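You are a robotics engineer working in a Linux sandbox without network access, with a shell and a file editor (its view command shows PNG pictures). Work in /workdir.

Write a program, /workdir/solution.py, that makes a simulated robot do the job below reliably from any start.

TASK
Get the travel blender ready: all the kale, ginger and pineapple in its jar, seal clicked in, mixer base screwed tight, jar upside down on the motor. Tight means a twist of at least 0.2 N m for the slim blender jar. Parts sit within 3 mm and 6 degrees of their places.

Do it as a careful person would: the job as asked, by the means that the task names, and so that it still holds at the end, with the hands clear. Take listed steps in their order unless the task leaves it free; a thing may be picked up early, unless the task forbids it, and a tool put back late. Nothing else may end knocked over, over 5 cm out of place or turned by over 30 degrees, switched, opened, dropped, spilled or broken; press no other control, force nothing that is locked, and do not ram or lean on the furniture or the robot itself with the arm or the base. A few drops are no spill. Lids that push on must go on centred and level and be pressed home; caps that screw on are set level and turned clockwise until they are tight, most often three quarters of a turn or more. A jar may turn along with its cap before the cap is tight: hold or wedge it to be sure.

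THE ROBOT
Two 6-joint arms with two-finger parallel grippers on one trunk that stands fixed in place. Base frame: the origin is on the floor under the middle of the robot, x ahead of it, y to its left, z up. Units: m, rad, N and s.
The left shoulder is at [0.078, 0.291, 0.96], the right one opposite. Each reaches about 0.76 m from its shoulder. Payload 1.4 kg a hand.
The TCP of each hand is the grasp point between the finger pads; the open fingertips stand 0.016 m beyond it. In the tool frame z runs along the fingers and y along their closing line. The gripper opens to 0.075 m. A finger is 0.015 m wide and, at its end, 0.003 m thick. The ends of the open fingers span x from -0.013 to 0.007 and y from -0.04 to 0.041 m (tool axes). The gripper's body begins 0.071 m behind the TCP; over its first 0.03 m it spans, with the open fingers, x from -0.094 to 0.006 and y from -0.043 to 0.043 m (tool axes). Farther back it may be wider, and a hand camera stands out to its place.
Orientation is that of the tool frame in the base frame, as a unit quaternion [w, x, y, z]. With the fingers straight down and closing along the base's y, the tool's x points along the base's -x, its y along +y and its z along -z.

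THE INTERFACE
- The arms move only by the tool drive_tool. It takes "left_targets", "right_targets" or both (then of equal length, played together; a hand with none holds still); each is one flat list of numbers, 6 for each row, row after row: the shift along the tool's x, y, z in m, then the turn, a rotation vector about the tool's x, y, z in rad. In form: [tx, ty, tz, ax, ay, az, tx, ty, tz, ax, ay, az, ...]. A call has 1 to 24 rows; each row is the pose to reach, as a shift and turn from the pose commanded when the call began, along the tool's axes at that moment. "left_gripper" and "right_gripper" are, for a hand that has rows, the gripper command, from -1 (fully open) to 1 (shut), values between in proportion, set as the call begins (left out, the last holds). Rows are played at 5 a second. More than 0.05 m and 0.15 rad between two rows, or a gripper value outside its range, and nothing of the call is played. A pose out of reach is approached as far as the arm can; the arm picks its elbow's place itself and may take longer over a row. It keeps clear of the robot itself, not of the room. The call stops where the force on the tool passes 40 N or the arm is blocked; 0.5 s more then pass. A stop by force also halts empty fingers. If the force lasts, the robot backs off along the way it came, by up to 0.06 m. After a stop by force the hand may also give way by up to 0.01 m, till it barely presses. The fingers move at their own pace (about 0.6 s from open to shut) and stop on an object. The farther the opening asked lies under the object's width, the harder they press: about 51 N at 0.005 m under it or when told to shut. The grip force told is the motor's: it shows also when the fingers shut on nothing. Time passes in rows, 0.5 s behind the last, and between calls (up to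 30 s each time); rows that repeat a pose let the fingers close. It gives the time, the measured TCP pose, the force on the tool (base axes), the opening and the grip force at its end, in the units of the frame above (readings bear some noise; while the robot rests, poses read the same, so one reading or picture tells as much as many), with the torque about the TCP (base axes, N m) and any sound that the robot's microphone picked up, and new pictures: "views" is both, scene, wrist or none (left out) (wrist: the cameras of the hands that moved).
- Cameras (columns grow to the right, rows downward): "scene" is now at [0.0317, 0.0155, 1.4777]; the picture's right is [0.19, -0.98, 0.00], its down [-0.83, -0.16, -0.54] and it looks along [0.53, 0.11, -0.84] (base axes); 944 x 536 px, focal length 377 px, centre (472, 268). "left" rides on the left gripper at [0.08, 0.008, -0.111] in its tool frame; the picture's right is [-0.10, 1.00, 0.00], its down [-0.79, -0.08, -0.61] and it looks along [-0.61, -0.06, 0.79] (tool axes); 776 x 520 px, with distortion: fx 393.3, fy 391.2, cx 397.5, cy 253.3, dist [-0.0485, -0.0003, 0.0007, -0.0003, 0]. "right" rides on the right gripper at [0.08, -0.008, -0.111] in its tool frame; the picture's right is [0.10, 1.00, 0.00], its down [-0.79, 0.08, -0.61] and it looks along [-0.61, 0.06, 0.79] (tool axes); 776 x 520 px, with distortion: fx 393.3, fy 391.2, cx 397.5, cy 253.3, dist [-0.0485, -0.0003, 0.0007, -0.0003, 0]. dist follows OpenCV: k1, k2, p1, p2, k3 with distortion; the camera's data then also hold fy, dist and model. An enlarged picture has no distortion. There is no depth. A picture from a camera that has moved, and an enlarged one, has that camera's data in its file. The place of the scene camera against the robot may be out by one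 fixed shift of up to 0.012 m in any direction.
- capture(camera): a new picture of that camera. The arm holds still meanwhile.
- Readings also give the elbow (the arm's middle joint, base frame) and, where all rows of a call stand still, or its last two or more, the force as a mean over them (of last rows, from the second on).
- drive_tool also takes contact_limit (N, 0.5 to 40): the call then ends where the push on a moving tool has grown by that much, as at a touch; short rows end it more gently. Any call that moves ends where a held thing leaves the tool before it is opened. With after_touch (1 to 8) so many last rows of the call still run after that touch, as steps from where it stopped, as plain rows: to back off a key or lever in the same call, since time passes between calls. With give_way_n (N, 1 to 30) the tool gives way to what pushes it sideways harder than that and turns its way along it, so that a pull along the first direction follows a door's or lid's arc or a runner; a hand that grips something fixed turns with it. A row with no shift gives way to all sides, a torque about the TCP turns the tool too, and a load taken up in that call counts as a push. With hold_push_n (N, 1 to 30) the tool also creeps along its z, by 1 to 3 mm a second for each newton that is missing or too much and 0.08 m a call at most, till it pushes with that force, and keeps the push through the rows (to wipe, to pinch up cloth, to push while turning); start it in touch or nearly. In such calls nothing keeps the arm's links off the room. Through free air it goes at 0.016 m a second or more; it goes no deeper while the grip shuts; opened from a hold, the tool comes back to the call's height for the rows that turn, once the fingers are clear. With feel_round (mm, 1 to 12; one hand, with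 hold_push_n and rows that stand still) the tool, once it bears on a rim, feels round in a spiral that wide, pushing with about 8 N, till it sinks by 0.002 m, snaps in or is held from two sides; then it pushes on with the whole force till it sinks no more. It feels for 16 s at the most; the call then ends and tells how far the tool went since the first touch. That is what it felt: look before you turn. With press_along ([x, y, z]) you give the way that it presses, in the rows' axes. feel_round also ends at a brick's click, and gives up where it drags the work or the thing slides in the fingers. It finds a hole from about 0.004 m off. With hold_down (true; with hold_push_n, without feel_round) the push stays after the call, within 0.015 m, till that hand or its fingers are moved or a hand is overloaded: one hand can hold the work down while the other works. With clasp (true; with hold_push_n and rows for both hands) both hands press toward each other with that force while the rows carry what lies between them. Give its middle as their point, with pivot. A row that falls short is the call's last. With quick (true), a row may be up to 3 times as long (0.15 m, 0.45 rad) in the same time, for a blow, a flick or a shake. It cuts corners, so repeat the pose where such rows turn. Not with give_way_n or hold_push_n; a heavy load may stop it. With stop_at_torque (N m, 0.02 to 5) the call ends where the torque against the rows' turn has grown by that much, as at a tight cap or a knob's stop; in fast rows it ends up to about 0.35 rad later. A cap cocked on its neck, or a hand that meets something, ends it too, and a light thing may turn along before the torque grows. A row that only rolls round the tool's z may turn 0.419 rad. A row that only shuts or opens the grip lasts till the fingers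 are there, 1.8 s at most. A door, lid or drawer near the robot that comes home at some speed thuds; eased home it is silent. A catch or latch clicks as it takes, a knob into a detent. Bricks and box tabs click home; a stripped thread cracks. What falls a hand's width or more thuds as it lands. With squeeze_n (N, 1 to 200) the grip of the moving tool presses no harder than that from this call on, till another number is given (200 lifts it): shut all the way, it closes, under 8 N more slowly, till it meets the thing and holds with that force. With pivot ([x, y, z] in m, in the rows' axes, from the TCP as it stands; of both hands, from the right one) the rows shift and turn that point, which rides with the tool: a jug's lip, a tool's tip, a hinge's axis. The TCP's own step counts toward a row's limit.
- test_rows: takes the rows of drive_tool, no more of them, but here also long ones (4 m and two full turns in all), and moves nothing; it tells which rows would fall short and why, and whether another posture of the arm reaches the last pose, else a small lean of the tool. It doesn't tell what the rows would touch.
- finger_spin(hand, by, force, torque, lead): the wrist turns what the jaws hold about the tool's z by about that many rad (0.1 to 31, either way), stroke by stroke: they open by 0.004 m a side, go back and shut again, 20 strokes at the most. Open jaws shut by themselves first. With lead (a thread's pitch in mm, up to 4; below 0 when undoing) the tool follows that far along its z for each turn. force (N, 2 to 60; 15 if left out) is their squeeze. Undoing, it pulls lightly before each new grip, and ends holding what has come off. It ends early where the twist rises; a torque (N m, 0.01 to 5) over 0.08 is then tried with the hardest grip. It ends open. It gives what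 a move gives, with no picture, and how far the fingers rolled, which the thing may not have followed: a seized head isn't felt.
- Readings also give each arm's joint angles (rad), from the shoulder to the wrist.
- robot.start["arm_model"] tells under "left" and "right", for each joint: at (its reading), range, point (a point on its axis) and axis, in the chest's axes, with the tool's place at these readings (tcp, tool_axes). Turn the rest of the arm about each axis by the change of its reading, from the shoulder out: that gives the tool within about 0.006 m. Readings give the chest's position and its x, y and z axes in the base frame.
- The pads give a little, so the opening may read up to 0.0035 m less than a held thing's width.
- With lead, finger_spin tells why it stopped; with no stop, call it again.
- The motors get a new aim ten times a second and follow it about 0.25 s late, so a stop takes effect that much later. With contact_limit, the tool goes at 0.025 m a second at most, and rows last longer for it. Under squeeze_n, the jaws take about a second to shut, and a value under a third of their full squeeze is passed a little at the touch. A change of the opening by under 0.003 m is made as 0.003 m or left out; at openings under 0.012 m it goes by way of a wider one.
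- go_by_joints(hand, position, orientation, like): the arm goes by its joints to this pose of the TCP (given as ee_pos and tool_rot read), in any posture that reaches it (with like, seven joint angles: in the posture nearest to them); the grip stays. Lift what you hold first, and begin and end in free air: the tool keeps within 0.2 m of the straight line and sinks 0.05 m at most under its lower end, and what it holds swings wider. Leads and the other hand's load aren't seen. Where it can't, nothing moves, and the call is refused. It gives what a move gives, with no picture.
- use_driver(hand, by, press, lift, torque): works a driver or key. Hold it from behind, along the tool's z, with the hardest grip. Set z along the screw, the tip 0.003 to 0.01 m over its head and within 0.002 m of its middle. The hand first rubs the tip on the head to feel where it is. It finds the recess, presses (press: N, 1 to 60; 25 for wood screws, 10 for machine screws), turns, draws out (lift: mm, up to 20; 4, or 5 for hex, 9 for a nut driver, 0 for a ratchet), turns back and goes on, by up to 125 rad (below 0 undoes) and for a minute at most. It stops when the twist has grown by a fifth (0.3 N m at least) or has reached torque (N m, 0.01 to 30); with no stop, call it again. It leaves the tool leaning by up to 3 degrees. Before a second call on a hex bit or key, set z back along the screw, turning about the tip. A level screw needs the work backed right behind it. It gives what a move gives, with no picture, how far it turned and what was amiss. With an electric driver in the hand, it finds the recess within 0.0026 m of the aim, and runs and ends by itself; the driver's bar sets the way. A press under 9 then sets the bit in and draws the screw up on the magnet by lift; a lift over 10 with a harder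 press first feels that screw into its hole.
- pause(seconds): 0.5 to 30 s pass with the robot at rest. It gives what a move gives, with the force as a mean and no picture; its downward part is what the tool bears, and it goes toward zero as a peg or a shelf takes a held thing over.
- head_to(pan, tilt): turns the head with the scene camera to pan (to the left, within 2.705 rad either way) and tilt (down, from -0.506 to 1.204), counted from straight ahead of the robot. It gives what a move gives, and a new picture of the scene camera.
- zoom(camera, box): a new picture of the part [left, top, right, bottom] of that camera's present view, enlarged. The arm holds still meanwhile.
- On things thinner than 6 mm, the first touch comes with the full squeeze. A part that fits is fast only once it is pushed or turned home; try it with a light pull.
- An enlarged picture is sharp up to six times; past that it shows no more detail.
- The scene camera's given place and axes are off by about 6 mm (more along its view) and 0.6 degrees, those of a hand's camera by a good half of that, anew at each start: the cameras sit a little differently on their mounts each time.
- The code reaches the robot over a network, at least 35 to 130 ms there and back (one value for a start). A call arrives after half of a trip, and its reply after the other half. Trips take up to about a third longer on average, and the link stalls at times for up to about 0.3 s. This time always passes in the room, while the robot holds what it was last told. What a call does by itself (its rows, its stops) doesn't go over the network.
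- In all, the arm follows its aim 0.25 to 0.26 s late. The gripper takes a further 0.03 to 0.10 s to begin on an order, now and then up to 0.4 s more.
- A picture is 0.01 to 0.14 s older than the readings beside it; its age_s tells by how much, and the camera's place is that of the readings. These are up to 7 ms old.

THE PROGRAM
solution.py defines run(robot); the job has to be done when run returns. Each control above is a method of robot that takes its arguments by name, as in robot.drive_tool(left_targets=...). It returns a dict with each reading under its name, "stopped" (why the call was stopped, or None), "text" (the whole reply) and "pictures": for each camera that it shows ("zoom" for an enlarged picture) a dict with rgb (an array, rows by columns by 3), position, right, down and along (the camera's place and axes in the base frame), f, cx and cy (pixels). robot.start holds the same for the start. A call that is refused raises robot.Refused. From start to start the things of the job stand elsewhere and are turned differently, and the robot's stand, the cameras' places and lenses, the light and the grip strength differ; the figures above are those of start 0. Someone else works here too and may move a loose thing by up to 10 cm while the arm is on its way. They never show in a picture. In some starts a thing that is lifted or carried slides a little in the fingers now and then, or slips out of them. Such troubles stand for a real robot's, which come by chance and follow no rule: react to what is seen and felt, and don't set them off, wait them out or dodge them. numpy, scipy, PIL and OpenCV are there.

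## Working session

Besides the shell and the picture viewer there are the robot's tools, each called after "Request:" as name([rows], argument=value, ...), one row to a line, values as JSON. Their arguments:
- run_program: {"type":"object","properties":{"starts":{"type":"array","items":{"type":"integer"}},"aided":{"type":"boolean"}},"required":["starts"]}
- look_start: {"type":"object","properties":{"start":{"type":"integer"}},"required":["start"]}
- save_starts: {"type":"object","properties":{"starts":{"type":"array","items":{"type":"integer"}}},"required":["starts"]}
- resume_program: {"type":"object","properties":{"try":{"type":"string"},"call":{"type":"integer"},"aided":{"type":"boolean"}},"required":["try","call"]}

Start 0 reads:
time: 0.0
left_ee_pos: [0.2919, 0.1628, 0.9929]
left_tool_rot: [0.001, 0.002, 1.0, 0.001]
left_force: [-0.3, 0.1, -0.3]
left_wrist_torque: [-0.02, -0.01, -0.01]
left_opening: 0.075
left_finger_force: 0.1
left_joint angles: [0.463, 0.138, 0.0, 1.627, 1.377, 1.574, 0.461]
left_elbow: [0.11, 0.2751, 1.222]
right_ee_pos: [0.3134, -0.1146, 0.993]
right_tool_rot: [-0.001, -0.001, 1.0, -0.002]
right_force: [0.3, 0.7, -0.1]
right_wrist_torque: [-0.03, 0.0, -0.02]
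right_opening: 0.075
right_finger_force: 0.0
right_joint angles: [0.559, 0.309, 0.0, 1.415, 1.421, 1.573, 0.557]
right_elbow: [0.1449, -0.2469, 1.212]
chest position: [-0.0001, -0.0002, 0.9598]
chest axes: [[1.0, 0.0, 0.0], [0.0, 1.0, 0.0], [0.0, 0.0, 1.0]]
head pan, tilt: [0.195, 1.0]
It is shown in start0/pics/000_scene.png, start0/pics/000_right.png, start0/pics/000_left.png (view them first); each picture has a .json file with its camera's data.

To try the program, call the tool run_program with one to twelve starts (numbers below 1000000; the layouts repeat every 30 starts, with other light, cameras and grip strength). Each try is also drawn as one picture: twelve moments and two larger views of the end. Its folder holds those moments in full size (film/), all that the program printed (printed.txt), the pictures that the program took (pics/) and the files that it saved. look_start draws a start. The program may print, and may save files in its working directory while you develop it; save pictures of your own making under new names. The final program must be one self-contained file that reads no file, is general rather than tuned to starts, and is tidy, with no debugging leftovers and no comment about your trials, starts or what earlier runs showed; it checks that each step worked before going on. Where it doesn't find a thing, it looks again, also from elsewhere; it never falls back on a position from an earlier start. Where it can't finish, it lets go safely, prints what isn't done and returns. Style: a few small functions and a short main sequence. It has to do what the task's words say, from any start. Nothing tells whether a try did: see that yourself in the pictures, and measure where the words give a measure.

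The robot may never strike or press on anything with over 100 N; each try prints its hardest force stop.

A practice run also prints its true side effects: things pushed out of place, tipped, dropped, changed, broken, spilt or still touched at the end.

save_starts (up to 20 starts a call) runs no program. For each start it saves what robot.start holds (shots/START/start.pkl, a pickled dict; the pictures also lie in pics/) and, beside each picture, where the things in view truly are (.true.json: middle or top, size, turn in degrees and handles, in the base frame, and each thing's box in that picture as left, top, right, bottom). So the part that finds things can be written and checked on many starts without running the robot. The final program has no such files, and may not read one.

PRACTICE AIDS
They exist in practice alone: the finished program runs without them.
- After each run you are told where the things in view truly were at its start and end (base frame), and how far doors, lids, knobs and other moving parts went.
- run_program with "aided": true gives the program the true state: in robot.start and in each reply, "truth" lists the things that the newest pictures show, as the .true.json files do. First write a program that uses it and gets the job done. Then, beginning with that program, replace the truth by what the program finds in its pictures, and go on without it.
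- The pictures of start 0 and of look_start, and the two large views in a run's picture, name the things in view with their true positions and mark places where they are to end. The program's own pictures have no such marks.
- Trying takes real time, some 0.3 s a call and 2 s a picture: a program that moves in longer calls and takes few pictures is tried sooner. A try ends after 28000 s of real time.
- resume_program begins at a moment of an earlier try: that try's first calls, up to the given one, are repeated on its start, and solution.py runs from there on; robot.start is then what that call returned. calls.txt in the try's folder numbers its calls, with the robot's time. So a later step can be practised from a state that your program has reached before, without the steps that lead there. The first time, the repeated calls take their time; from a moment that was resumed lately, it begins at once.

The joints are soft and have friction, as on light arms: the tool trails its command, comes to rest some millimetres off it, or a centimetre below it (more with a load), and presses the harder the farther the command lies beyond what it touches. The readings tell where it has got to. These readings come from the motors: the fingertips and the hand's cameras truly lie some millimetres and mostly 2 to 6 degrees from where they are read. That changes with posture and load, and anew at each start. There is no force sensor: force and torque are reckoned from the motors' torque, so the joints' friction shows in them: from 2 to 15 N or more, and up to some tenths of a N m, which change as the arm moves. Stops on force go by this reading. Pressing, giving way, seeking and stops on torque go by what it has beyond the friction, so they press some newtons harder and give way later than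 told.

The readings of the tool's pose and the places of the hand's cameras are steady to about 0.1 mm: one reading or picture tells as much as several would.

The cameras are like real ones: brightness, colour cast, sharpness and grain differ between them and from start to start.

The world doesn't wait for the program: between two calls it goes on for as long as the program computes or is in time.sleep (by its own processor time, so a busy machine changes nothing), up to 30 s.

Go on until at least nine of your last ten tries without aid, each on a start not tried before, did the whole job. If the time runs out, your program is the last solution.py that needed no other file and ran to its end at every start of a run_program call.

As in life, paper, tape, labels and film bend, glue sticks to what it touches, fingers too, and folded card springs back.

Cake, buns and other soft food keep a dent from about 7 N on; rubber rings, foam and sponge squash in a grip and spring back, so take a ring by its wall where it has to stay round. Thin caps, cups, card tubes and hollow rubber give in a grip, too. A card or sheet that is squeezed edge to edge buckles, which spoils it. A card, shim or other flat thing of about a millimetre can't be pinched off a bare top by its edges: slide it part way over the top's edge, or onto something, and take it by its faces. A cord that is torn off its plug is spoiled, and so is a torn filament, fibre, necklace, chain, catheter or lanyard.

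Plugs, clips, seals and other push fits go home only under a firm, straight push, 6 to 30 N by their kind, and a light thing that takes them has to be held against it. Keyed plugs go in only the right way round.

```bash
cd /workdir; ls -laR . | head -50; cat start0/pics/*.json; nproc; free -g; python3 -V; pip list 2>/dev/null | head -50
```

```text
.:
total 16
drwxr-xr-x  4 agent agent 4096 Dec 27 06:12 .
drwxr-xr-x 22 root  root  4096 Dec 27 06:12 ..
drwxr-xr-x  2 agent agent 4096 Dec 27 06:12 pics
drwxr-xr-x  3 agent agent 4096 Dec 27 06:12 start0

./pics:
total 8
drwxr-xr-x 2 agent agent 4096 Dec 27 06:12 .
drwxr-xr-x 4 agent agent 4096 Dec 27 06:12 ..

./start0:
total 12
drwxr-xr-x 3 agent agent 4096 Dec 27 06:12 .
drwxr-xr-x 4 agent agent 4096 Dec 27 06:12 ..
drwxr-xr-x 2 agent agent 4096 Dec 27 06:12 pics

./start0/pics:
total 1700
drwxr-xr-x 2 agent agent   4096 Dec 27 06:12 .
drwxr-xr-x 3 agent agent   4096 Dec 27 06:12 ..
-rw-r--r-- 1 agent agent    275 Jan  1  1970 000_left.json
-rw-r--r-- 1 agent agent 523648 Jan  1  1970 000_left.png
-rw-r--r-- 1 agent agent    278 Jan  1  1970 000_right.json
-rw-r--r-- 1 agent agent 485173 Jan  1  1970 000_right.png
-rw-r--r-- 1 agent agent    198 Jan  1  1970 000_scene.json
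-rw-r--r-- 1 agent agent 705914 Jan  1  1970 000_scene.png
{"position": [0.2117, 0.1702, 1.1031], "right": [0.0994, 0.995, 0.002], "down": [0.7861, -0.0797, 0.6129], "along": [0.61, -0.0594, -0.7901], "f": 393.3, "cx": 397.5, "cy": 253.3, "fy": 391.2, "dist": [-0.0485, -0.0003, 0.0007, -0.0003, 0], "model": "radial", "age_s": 0.041}{"position": [0.2339, -0.1234, 1.1048], "right": [-0.0997, 0.995, -0.0041], "down": [0.7886, 0.0815, 0.6095], "along": [0.6068, 0.0576, -0.7928], "f": 393.3, "cx": 397.5, "cy": 253.3, "fy": 391.2, "dist": [-0.0485, -0.0003, 0.0007, -0.0003, 0], "model": "radial", "age_s": 0.03}{"position": [0.0317, 0.0155, 1.4777], "right": [0.1946, -0.9809, 0.0], "down": [-0.8257, -0.1639, -0.5398], "along": [0.5294, 0.1051, -0.8418], "f": 377.0, "cx": 472.0, "cy": 268.0, "age_s": 0.019}2
               total        used        free      shared  buff/cache   available
Mem:               3           0           3           0           0           3
Swap:              0           0           0
Python 3.13.15
```

View /workdir/start0/pics/000_scene.png

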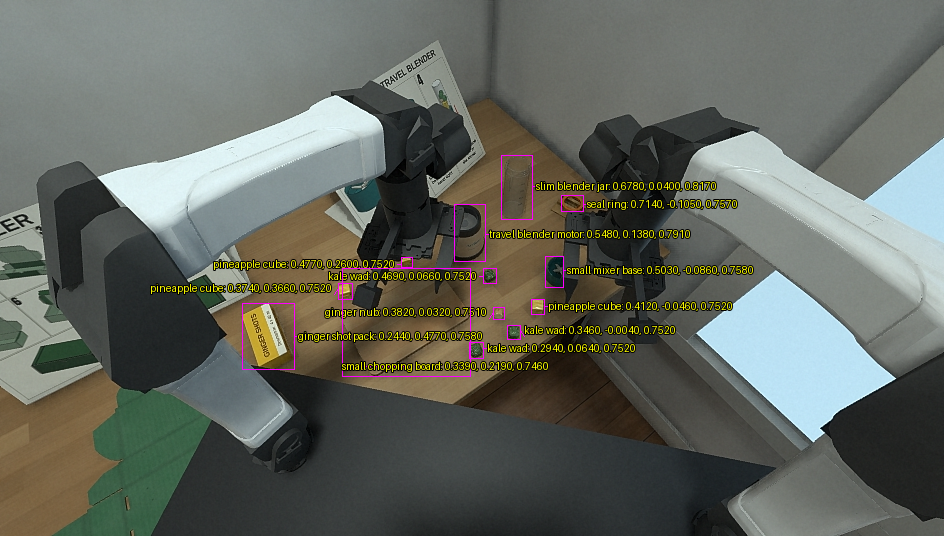

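View /workdir/start0/pics/000_right.png

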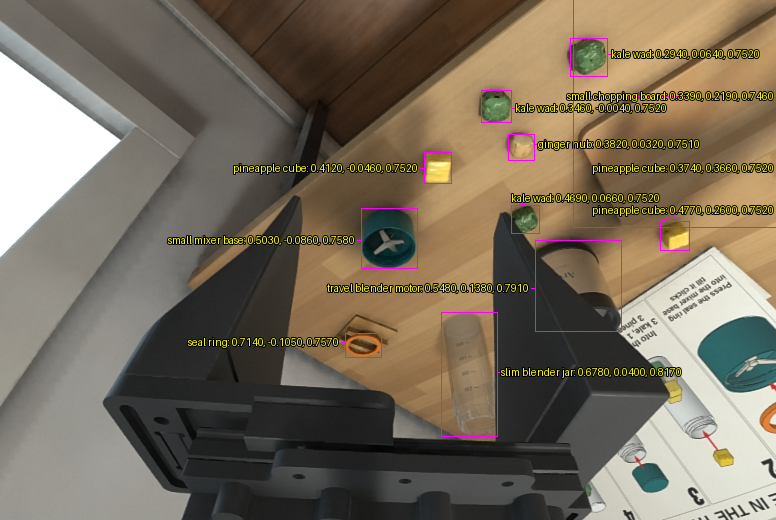

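View /workdir/start0/pics/000_left.png

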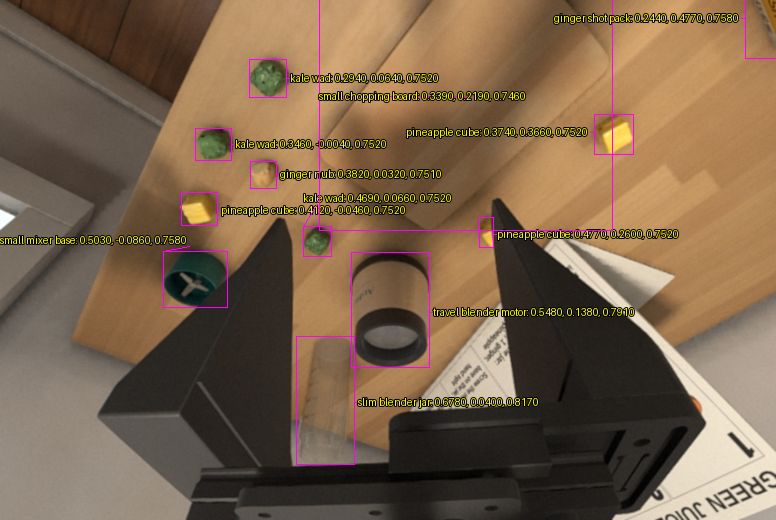

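Request:
save_starts(starts=[0,1,2,3,4,5,6,7,8,9,10,11,12,13,14,15,16,17,18,19])

```text
shots/0: start.pkl, pics/000_scene.true.json, pics/000_right.true.json, pics/000_left.true.json
shots/1: start.pkl, pics/000_scene.true.json, pics/000_right.true.json, pics/000_left.true.json
shots/2: start.pkl, pics/000_scene.true.json, pics/000_right.true.json, pics/000_left.true.json
shots/3: start.pkl, pics/000_scene.true.json, pics/000_right.true.json, pics/000_left.true.json
shots/4: start.pkl, pics/000_scene.true.json, pics/000_right.true.json, pics/000_left.true.json
shots/5: start.pkl, pics/000_scene.true.json, pics/000_right.true.json, pics/000_left.true.json
shots/6: start.pkl, pics/000_scene.true.json, pics/000_right.true.json, pics/000_left.true.json
shots/7: start.pkl, pics/000_scene.true.json, pics/000_right.true.json, pics/000_left.true.json
shots/8: start.pkl, pics/000_scene.true.json, pics/000_right.true.json, pics/000_left.true.json
shots/9: start.pkl, pics/000_scene.true.json, pics/000_right.true.json, pics/000_left.true.json
shots/10: start.pkl, pics/000_scene.true.json, pics/000_right.true.json, pics/000_left.true.json
shots/11: start.pkl, pics/000_scene.true.json, pics/000_right.true.json, pics/000_left.true.json
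shots/12: start.pkl, pics/000_scene.true.json, pics/000_right.true.json, pics/000_left.true.json
shots/13: start.pkl, pics/000_scene.true.json, pics/000_right.true.json, pics/000_left.true.json
shots/14: start.pkl, pics/000_scene.true.json, pics/000_right.true.json, pics/000_left.true.json
shots/15: start.pkl, pics/000_scene.true.json, pics/000_right.true.json, pics/000_left.true.json
shots/16: start.pkl, pics/000_scene.true.json, pics/000_right.true.json, pics/000_left.true.json
shots/17: start.pkl, pics/000_scene.true.json, pics/000_right.true.json, pics/000_left.true.json
shots/18: start.pkl, pics/000_scene.true.json, pics/000_right.true.json, pics/000_left.true.json
shots/19: start.pkl, pics/000_scene.true.json, pics/000_right.true.json, pics/000_left.true.json
```

Request:
look_start(start=1)

```text
time: 0.0
left_ee_pos: [0.3075, 0.1292, 0.9929]
left_tool_rot: [-0.001, 0.002, 1.0, -0.003]
left_force: [-1.5, -1.0, 0.4]
left_wrist_torque: [0.0, 0.01, 0.01]
left_opening: 0.0751
left_finger_force: 0.0
left_joint angles: [0.527, 0.253, 0.0, 1.489, 1.4, 1.566, 0.525]
left_elbow: [0.134, 0.2569, 1.216]
right_ee_pos: [0.3068, -0.1298, 0.9934]
right_tool_rot: [-0.003, -0.001, 1.0, 0.0]
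right_force: [-0.7, 0.0, 0.9]
right_wrist_torque: [0.01, 0.03, -0.01]
right_opening: 0.0751
right_finger_force: 0.1
right_joint angles: [0.529, 0.253, 0.0, 1.487, 1.405, 1.567, 0.525]
right_elbow: [0.1349, -0.2571, 1.2159]
chest position: [0.0, -0.0001, 0.9601]
chest axes: [[1.0, 0.0, 0.0], [0.0, 1.0, 0.0], [0.0, 0.0, 1.0]]
head pan, tilt: [0.253, 1.03]
pictures: runs/002_start1/pics/000_scene.png, runs/002_start1/pics/000_right.png, runs/002_start1/pics/000_left.png
```

Request:
save_starts(starts=[20,21,22,23,24,25,26,27,28,29])

```text
shots/20: start.pkl, pics/000_scene.true.json, pics/000_right.true.json, pics/000_left.true.json
shots/21: start.pkl, pics/000_scene.true.json, pics/000_right.true.json, pics/000_left.true.json
shots/22: start.pkl, pics/000_scene.true.json, pics/000_right.true.json, pics/000_left.true.json
shots/23: start.pkl, pics/000_scene.true.json, pics/000_right.true.json, pics/000_left.true.json
shots/24: start.pkl, pics/000_scene.true.json, pics/000_right.true.json, pics/000_left.true.json
shots/25: start.pkl, pics/000_scene.true.json, pics/000_right.true.json, pics/000_left.true.json
shots/26: start.pkl, pics/000_scene.true.json, pics/000_right.true.json, pics/000_left.true.json
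shots/27: start.pkl, pics/000_scene.true.json, pics/000_right.true.json, pics/000_left.true.json
shots/28: start.pkl, pics/000_scene.true.json, pics/000_right.true.json, pics/000_left.true.json
shots/29: start.pkl, pics/000_scene.true.json, pics/000_right.true.json, pics/000_left.true.json
```

```bash
cd /workdir; ls -R shots/0; cat shots/0/pics/000_scene.true.json; python3 -c "
import pickle,pprint
s=pickle.load(open('shots/0/start.pkl','rb'))
for k,v in s.items():
    if k=='pictures':
        for c,p in v.items(): print(c,{a:(b if a!='rgb' else b.shape) for a,b in p.items()})
    else: print(k); pprint.pprint(v,width=200)
"; python3 -c "
import numpy,scipy,cv2,PIL; print(numpy.__version__,scipy.__version__,cv2.__version__,PIL.__version__)
import pkgutil; print([m.name for m in pkgutil.iter_modules() if 'site-packages' in str(m.module_finder)])"
```

```text
shots/0:
pics
start.pkl

shots/0/pics:
000_left.json
000_left.png
000_left.true.json
000_right.json
000_right.png
000_right.true.json
000_scene.json
000_scene.png
000_scene.true.json
{"time_s": 0.0, "things": [{"name": "small mixer base", "centre": [0.503, -0.086, 0.758], "size": [0.06, 0.06, 0.036], "yaw": 124.0, "tilt": 0, "foot_top_z": [0.74, 0.776], "box": [545, 256, 563, 287]}, {"name": "pineapple cube", "centre": [0.374, 0.366, 0.752], "size": [0.023, 0.023, 0.023], "yaw": 120.0, "tilt": 0, "foot_top_z": [0.74, 0.763], "box": [338, 283, 352, 299]}, {"name": "pineapple cube", "centre": [0.477, 0.26, 0.752], "size": [0.023, 0.023, 0.023], "yaw": 31.0, "tilt": 0, "foot_top_z": [0.74, 0.763], "box": [401, 257, 412, 267]}, {"name": "pineapple cube", "centre": [0.412, -0.046, 0.752], "size": [0.023, 0.023, 0.023], "yaw": 93.0, "tilt": 0, "foot_top_z": [0.74, 0.763], "box": [531, 299, 544, 314]}, {"name": "ginger nub",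 "centre": [0.382, 0.032, 0.751], "size": [0.024, 0.022, 0.023], "yaw": -90.0, "tilt": 0, "foot_top_z": [0.74, 0.763], "box": [493, 307, 504, 319]}, {"name": "kale wad", "centre": [0.469, 0.066, 0.752], "size": [0.023, 0.023, 0.023], "yaw": 38.0, "tilt": 0, "foot_top_z": [0.74, 0.763], "box": [483, 268, 496, 283]}, {"name": "kale wad", "centre": [0.346, -0.004, 0.752], "size": [0.023, 0.023, 0.023], "yaw": 98.0, "tilt": 0, "foot_top_z": [0.74, 0.763], "box": [507, 325, 520, 339]}, {"name": "kale wad", "centre": [0.294, 0.064, 0.752], "size": [0.023, 0.023, 0.023], "yaw": 127.0, "tilt": 0, "foot_top_z": [0.74, 0.763], "box": [469, 342, 483, 358]}, {"name": "seal ring", "centre": [0.714, -0.105, 0.757], "size": [0.054, 0.052, 0.004], "yaw": -28.0, "tilt": 0, "foot_top_z": [0.755, 0.759], "box": [561, 195, 583, 211]}, {"name": "slim blender jar", "centre": [0.678, 0.04, 0.817], "size": [0.06, 0.06, 0.155], "yaw": 115.0, "tilt": 180, "foot_top_z": [0.74, 0.895], "box": [501, 155, 532, 219]}, {"name": "small chopping board", "centre": [0.339, 0.219, 0.746], "size": [0.23, 0.15, 0.012], "yaw": -45.0, "tilt": 0, "foot_top_z": [0.74, 0.752], "box": [342, 268, 470, 376]}, {"name": "travel blender motor", "centre": [0.548, 0.138, 0.791], "size": [0.096, 0.096, 0.102], "yaw": -45.0, "tilt": 0, "foot_top_z": [0.74, 0.842], "box": [454, 204, 485, 261]}, {"name": "ginger shot pack", "centre": [0.244, 0.477, 0.758], "size": [0.125, 0.054, 0.036], "yaw": 43.0, "tilt": 0, "foot_top_z": [0.74, 0.776], "box": [242, 303, 294, 369]}]}stopped
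None
text
('time: 0.0\n'
 'left_ee_pos: [0.2919, 0.1628, 0.9929]\n'
 'left_tool_rot: [0.001, 0.002, 1.0, 0.001]\n'
 'left_force: [-0.3, 0.1, -0.3]\n'
 'left_wrist_torque: [-0.02, -0.01, -0.01]\n'
 'left_opening: 0.075\n'
 'left_finger_force: 0.1\n'
 'left_joint angles: [0.463, 0.138, 0.0, 1.627, 1.377, 1.574, 0.461]\n'
 'left_elbow: [0.11, 0.2751, 1.222]\n'
 'right_ee_pos: [0.3134, -0.1146, 0.993]\n'
 'right_tool_rot: [-0.001, -0.001, 1.0, -0.002]\n'
 'right_force: [0.3, 0.7, -0.1]\n'
 'right_wrist_torque: [-0.03, 0.0, -0.02]\n'
 'right_opening: 0.075\n'
 'right_finger_force: 0.0\n'
 'right_joint angles: [0.559, 0.309, 0.0, 1.415, 1.421, 1.573, 0.557]\n'
 'right_elbow: [0.1449, -0.2469, 1.212]\n'
 'chest position: [-0.0001, -0.0002, 0.9598]\n'
 'chest axes: [[1.0, 0.0, 0.0], [0.0, 1.0, 0.0], [0.0, 0.0, 1.0]]\n'
 'head pan, tilt: [0.195, 1.0]')
time
0.0
left_ee_pos
[0.2919, 0.1628, 0.9929]
left_tool_rot
[0.001, 0.002, 1.0, 0.001]
left_force
[-0.3, 0.1, -0.3]
left_wrist_torque
[-0.02, -0.01, -0.01]
left_opening
0.075
left_finger_force
0.1
left_joint angles
[0.463, 0.138, 0.0, 1.627, 1.377, 1.574, 0.461]
left_elbow
[0.11, 0.2751, 1.222]
right_ee_pos
[0.3134, -0.1146, 0.993]
right_tool_rot
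[-0.001, -0.001, 1.0, -0.002]
right_force
[0.3, 0.7, -0.1]
right_wrist_torque
[-0.03, 0.0, -0.02]
right_opening
0.075
right_finger_force
0.0
right_joint angles
[0.559, 0.309, 0.0, 1.415, 1.421, 1.573, 0.557]
right_elbow
[0.1449, -0.2469, 1.212]
chest position
[-0.0001, -0.0002, 0.9598]
chest axes
[[1.0, 0.0, 0.0], [0.0, 1.0, 0.0], [0.0, 0.0, 1.0]]
head pan, tilt
[0.195, 1.0]
scene {'position': array([0.0317, 0.0155, 1.4777]), 'right': array([ 0.1946, -0.9809,  0.    ]), 'down': array([-0.8257, -0.1639, -0.5398]), 'along': array([ 0.5294,  0.1051, -0.8418]), 'f': 377.0, 'cx': 472.0, 'cy': 268.0, 'age_s': 0.019, 'rgb': (536, 944, 3)}
right {'position': array([ 0.2339, -0.1234,  1.1048]), 'right': array([-0.0997,  0.995 , -0.0041]), 'down': array([0.7886, 0.0815, 0.6095]), 'along': array([ 0.6068,  0.0576, -0.7928]), 'f': 393.3, 'cx': 397.5, 'cy': 253.3, 'fy': 391.2, 'dist': array([-0.0485, -0.0003,  0.0007, -0.0003,  0.    ]), 'model': 'radial', 'age_s': 0.03, 'rgb': (520, 776, 3)}
left {'position': array([0.2117, 0.1702, 1.1031]), 'right': array([0.0994, 0.995 , 0.002 ]), 'down': array([ 0.7861, -0.0797,  0.6129]), 'along': array([ 0.61  , -0.0594, -0.7901]), 'f': 393.3, 'cx': 397.5, 'cy': 253.3, 'fy': 391.2, 'dist': array([-0.0485, -0.0003,  0.0007, -0.0003,  0.    ]), 'model': 'radial', 'age_s': 0.041, 'rgb': (520, 776, 3)}
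arm_model
{'left': {'at': [0.46338, 0.13771, 0.0, 1.62717, 1.37619, 1.57359, 0.46024],
          'axis': [[0.0, 0.0, -1.0], [0.4469, 0.8946, 0.0], [0.0, 0.0, 0.0], [0.4469, 0.8946, 0.0], [0.4469, 0.8946, 0.0], [0.8946, -0.4469, 0.0006], [-0.0017, -0.0022, 1.0]],
          'point': [[0.06, 0.3, -0.0409], [0.0779, 0.291, 0.0], [0.0779, 0.291, 0.0], [0.1103, 0.2748, 0.2615], [0.3357, 0.1622, 0.2731], [0.3711, 0.1446, 0.1992], [0.3358, 0.1623, 0.1638]],
          'range': [[-2.58309, 3.01942], [-1.53589, 2.05949], [0.0, 0.0], [0.03491, 3.05433], [-1.53589, 1.53589], [0.03491, 3.10669], [-2.05949, 2.05949]],
          'slides': [False, False, False, False, False, False, False],
          'tcp': [0.292, 0.1627, 0.0328],
          'tool_axes': [[-1.0, 0.003, -0.0017], [0.003, 1.0, 0.0022], [0.0017, 0.0022, -1.0]]},
 'right': {'at': [0.55868, 0.30892, 0.0, 1.41616, 1.4207, 1.57307, 0.55763],
           'axis': [[0.0, 0.0, 1.0], [-0.5301, 0.848, 0.0], [0.0, 0.0, 0.0], [-0.5301, 0.848, 0.0], [-0.5301, 0.848, 0.0], [-0.848, -0.5301, 0.004], [-0.0023, -0.004, -1.0]],
           'point': [[0.06, -0.3, -0.0409], [0.0769, -0.2894, 0.0], [0.0769, -0.2894, 0.0], [0.145, -0.2468, 0.2515], [0.3581, -0.1136, 0.2732], [0.3913, -0.0929, 0.199], [0.3578, -0.114, 0.1639]],
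           'range': [[-2.58309, 3.01942], [-1.53589, 2.05949], [0.0, 0.0], [0.03491, 3.05433], [-1.53589, 1.53589], [0.03491, 3.10669], [-2.05949, 2.05949]],
           'slides': [False, False, False, False, False, False, False],
           'tcp': [0.3135, -0.1145, 0.033],
           'tool_axes': [[-1.0, -0.0011, 0.0023], [-0.0011, 1.0, -0.004], [-0.0023, -0.004, -1.0]]}}
2.3.5 1.16.1 4.12.0 12.3.0
['OpenGL', 'PIL', 'absl', 'etils', 'fsspec', 'glfw', 'importlib_resources', 'mujoco', 'numpy', 'scipy', 'typing_extensions', 'zipp']
```

View /workdir/runs/002_start1/pics/000_scene.png

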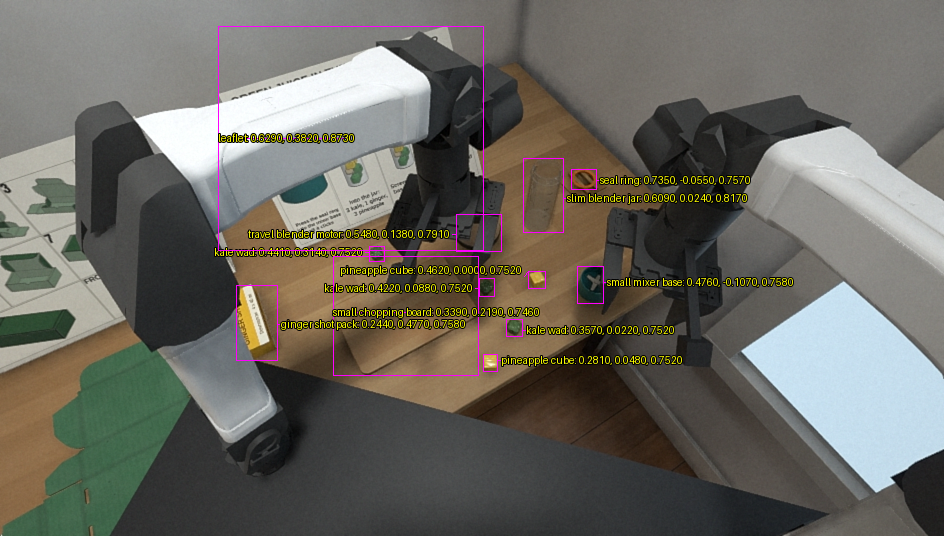

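```bash
cd /workdir; cat > /workdir/tab.py <<'E'
import json,glob,pickle,numpy as np
for s in range(30):
    th={}
    for c in ['scene','left','right']:
        for t in json.load(open(f'shots/{s}/pics/000_{c}.true.json'))['things']:
            th[(t['name'],tuple(t['centre']))]=t
    st=pickle.load(open(f'shots/{s}/start.pkl','rb'))
    print('START',s,st['left_ee_pos'],st['right_ee_pos'],st['head pan, tilt'],st['chest position'])
    for k in sorted(th):
        t=th[k]
        print('   ',t['name'],t['centre'],t['size'],t['yaw'],t['tilt'],t['foot_top_z'], {a:b for a,b in t.items() if a not in('name','centre','size','yaw','tilt','foot_top_z','box')} or '')
E
python3 tab.py > tab.txt; head -70 tab.txt; for n in "seal ring" "slim blender" "mixer base" "motor" ; do grep "$n" tab.txt; done; cut -d[ -f1 tab.txt | grep -v START| sort | uniq -c
```

```text
START 0 [0.2919, 0.1628, 0.9929] [0.3134, -0.1146, 0.993] [0.195, 1.0] [-0.0001, -0.0002, 0.9598]
    ginger nub [0.382, 0.032, 0.751] [0.024, 0.022, 0.023] -90.0 0 [0.74, 0.763] 
    ginger shot pack [0.244, 0.477, 0.758] [0.125, 0.054, 0.036] 43.0 0 [0.74, 0.776] 
    kale wad [0.294, 0.064, 0.752] [0.023, 0.023, 0.023] 127.0 0 [0.74, 0.763] 
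    kale wad [0.346, -0.004, 0.752] [0.023, 0.023, 0.023] 98.0 0 [0.74, 0.763] 
    kale wad [0.469, 0.066, 0.752] [0.023, 0.023, 0.023] 38.0 0 [0.74, 0.763] 
    pineapple cube [0.374, 0.366, 0.752] [0.023, 0.023, 0.023] 120.0 0 [0.74, 0.763] 
    pineapple cube [0.412, -0.046, 0.752] [0.023, 0.023, 0.023] 93.0 0 [0.74, 0.763] 
    pineapple cube [0.477, 0.26, 0.752] [0.023, 0.023, 0.023] 31.0 0 [0.74, 0.763] 
    seal ring [0.714, -0.105, 0.757] [0.054, 0.052, 0.004] -28.0 0 [0.755, 0.759] 
    slim blender jar [0.678, 0.04, 0.817] [0.06, 0.06, 0.155] 115.0 180 [0.74, 0.895] 
    small chopping board [0.339, 0.219, 0.746] [0.23, 0.15, 0.012] -45.0 0 [0.74, 0.752] 
    small mixer base [0.503, -0.086, 0.758] [0.06, 0.06, 0.036] 124.0 0 [0.74, 0.776] 
    travel blender motor [0.548, 0.138, 0.791] [0.096, 0.096, 0.102] -45.0 0 [0.74, 0.842] 
START 1 [0.3075, 0.1292, 0.9929] [0.3068, -0.1298, 0.9934] [0.253, 1.03] [0.0, -0.0001, 0.9601]
    ginger nub [0.464, 0.261, 0.751] [0.024, 0.022, 0.023] -83.0 0 [0.74, 0.763] 
    ginger shot pack [0.244, 0.477, 0.758] [0.125, 0.054, 0.036] 43.0 0 [0.74, 0.776] 
    kale wad [0.357, 0.022, 0.752] [0.023, 0.023, 0.023] 75.0 0 [0.74, 0.763] 
    kale wad [0.422, 0.088, 0.752] [0.023, 0.023, 0.023] 57.0 0 [0.74, 0.763] 
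    kale wad [0.441, 0.314, 0.752] [0.023, 0.023, 0.023] 129.0 0 [0.74, 0.763] 
    leaflet [0.629, 0.382, 0.873] [0.42, 0.193, 0.265] -47.0 0 [0.74, 1.005] 
    pineapple cube [0.281, 0.048, 0.752] [0.023, 0.023, 0.023] -73.0 0 [0.74, 0.763] 
    pineapple cube [0.462, 0.0, 0.752] [0.023, 0.023, 0.023] -144.0 0 [0.74, 0.763] 
    pineapple cube [0.535, 0.245, 0.752] [0.023, 0.023, 0.023] 115.0 0 [0.74, 0.763] 
    seal ring [0.735, -0.055, 0.757] [0.054, 0.052, 0.004] -45.0 0 [0.755, 0.759] 
    slim blender jar [0.609, 0.024, 0.817] [0.06, 0.06, 0.155] 110.0 180 [0.74, 0.895] 
    small chopping board [0.339, 0.219, 0.746] [0.23, 0.15, 0.012] -45.0 0 [0.74, 0.752] 
    small mixer base [0.476, -0.107, 0.758] [0.06, 0.06, 0.036] -106.0 0 [0.74, 0.776] 
    travel blender motor [0.548, 0.138, 0.791] [0.096, 0.096, 0.102] -45.0 0 [0.74, 0.842] 
START 2 [0.29, 0.1665, 0.9929] [0.2616, -0.08, 0.9927] [0.663, 0.953] [-0.0002, -0.0, 0.9599]
    drying rest [0.532, -0.086, 0.747] [0.08, 0.072, 0.015] -38.0 0 [0.74, 0.755] 
    ginger nub [0.555, -0.002, 0.751] [0.024, 0.022, 0.023] 91.0 0 [0.74, 0.763] 
    ginger shot pack [0.209, 0.513, 0.758] [0.125, 0.054, 0.036] 43.0 0 [0.74, 0.776] 
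    kale wad [0.264, 0.431, 0.752] [0.023, 0.023, 0.023] -174.0 0 [0.74, 0.763] 
    kale wad [0.272, 0.086, 0.752] [0.023, 0.023, 0.023] 51.0 0 [0.74, 0.763] 
    kale wad [0.376, 0.338, 0.752] [0.023, 0.023, 0.023] -30.0 0 [0.74, 0.763] 
    pineapple cube [0.395, -0.006, 0.752] [0.023, 0.023, 0.023] 71.0 0 [0.74, 0.763] 
    pineapple cube [0.462, 0.303, 0.752] [0.023, 0.023, 0.023] -144.0 0 [0.74, 0.763] 
    pineapple cube [0.634, 0.114, 0.752] [0.023, 0.023, 0.023] 177.0 0 [0.74, 0.763] 
    seal ring [0.532, -0.086, 0.757] [0.054, 0.052, 0.004] -38.0 0 [0.755, 0.759] 
    slim blender jar [0.597, 0.055, 0.817] [0.06, 0.06, 0.155] 122.0 180 [0.74, 0.895] 
    small chopping board [0.304, 0.255, 0.746] [0.23, 0.15, 0.012] -45.0 0 [0.74, 0.752] 
    small mixer base [0.399, 0.115, 0.758] [0.06, 0.06, 0.036] 58.0 0 [0.74, 0.776] 
    travel blender motor [0.513, 0.173, 0.791] [0.096, 0.096, 0.102] -45.0 0 [0.74, 0.842] 
START 3 [0.2631, 0.342, 0.9929] [0.3121, -0.3619, 0.9916] [0.522, 1.089] [0.0001, -0.0, 0.96]
    ginger nub [0.488, 0.359, 0.751] [0.024, 0.022, 0.023] 168.0 0 [0.74, 0.763] 
    ginger shot pack [0.244, 0.548, 0.758] [0.125, 0.054, 0.036] 43.0 0 [0.74, 0.776] 
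    green mailer [-0.024, 0.57, 0.741] [0.176, 0.105, 0.003] -45.0 0 [0.74, 0.743] 
    seal ring [0.714, -0.105, 0.757] [0.054, 0.052, 0.004] -28.0 0 [0.755, 0.759] 
    seal ring [0.735, -0.055, 0.757] [0.054, 0.052, 0.004] -45.0 0 [0.755, 0.759] 
    seal ring [0.532, -0.086, 0.757] [0.054, 0.052, 0.004] -38.0 0 [0.755, 0.759] 
    slim blender jar [0.678, 0.04, 0.817] [0.06, 0.06, 0.155] 115.0 180 [0.74, 0.895] 
    slim blender jar [0.609, 0.024, 0.817] [0.06, 0.06, 0.155] 110.0 180 [0.74, 0.895] 
    slim blender jar [0.597, 0.055, 0.817] [0.06, 0.06, 0.155] 122.0 180 [0.74, 0.895] 
    small mixer base [0.503, -0.086, 0.758] [0.06, 0.06, 0.036] 124.0 0 [0.74, 0.776] 
    small mixer base [0.476, -0.107, 0.758] [0.06, 0.06, 0.036] -106.0 0 [0.74, 0.776] 
    small mixer base [0.399, 0.115, 0.758] [0.06, 0.06, 0.036] 58.0 0 [0.74, 0.776] 
    travel blender motor [0.548, 0.138, 0.791] [0.096, 0.096, 0.102] -45.0 0 [0.74, 0.842] 
    travel blender motor [0.548, 0.138, 0.791] [0.096, 0.096, 0.102] -45.0 0 [0.74, 0.842] 
    travel blender motor [0.513, 0.173, 0.791] [0.096, 0.096, 0.102] -45.0 0 [0.74, 0.842] 
      1     drying rest 
      4     ginger nub 
      4     ginger shot pack 
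      1     green mailer 
      9     kale wad 
      1     leaflet 
      9     pineapple cube 
      3     seal ring 
      3     slim blender jar 
      3     small chopping board 
      3     small mixer base 
      3     travel blender motor Traceback (most recent call last):
  File "/workdir/tab.py", line 11, in <module>
    print('   ',t['name'],t['centre'],t['size'],t['yaw'],t['tilt'],t['foot_top_z'], {a:b for a,b in t.items() if a not in('name','centre','size','yaw','tilt','foot_top_z','box')} or '')
                                      ~^^^^^^^^
KeyError: 'size'
```

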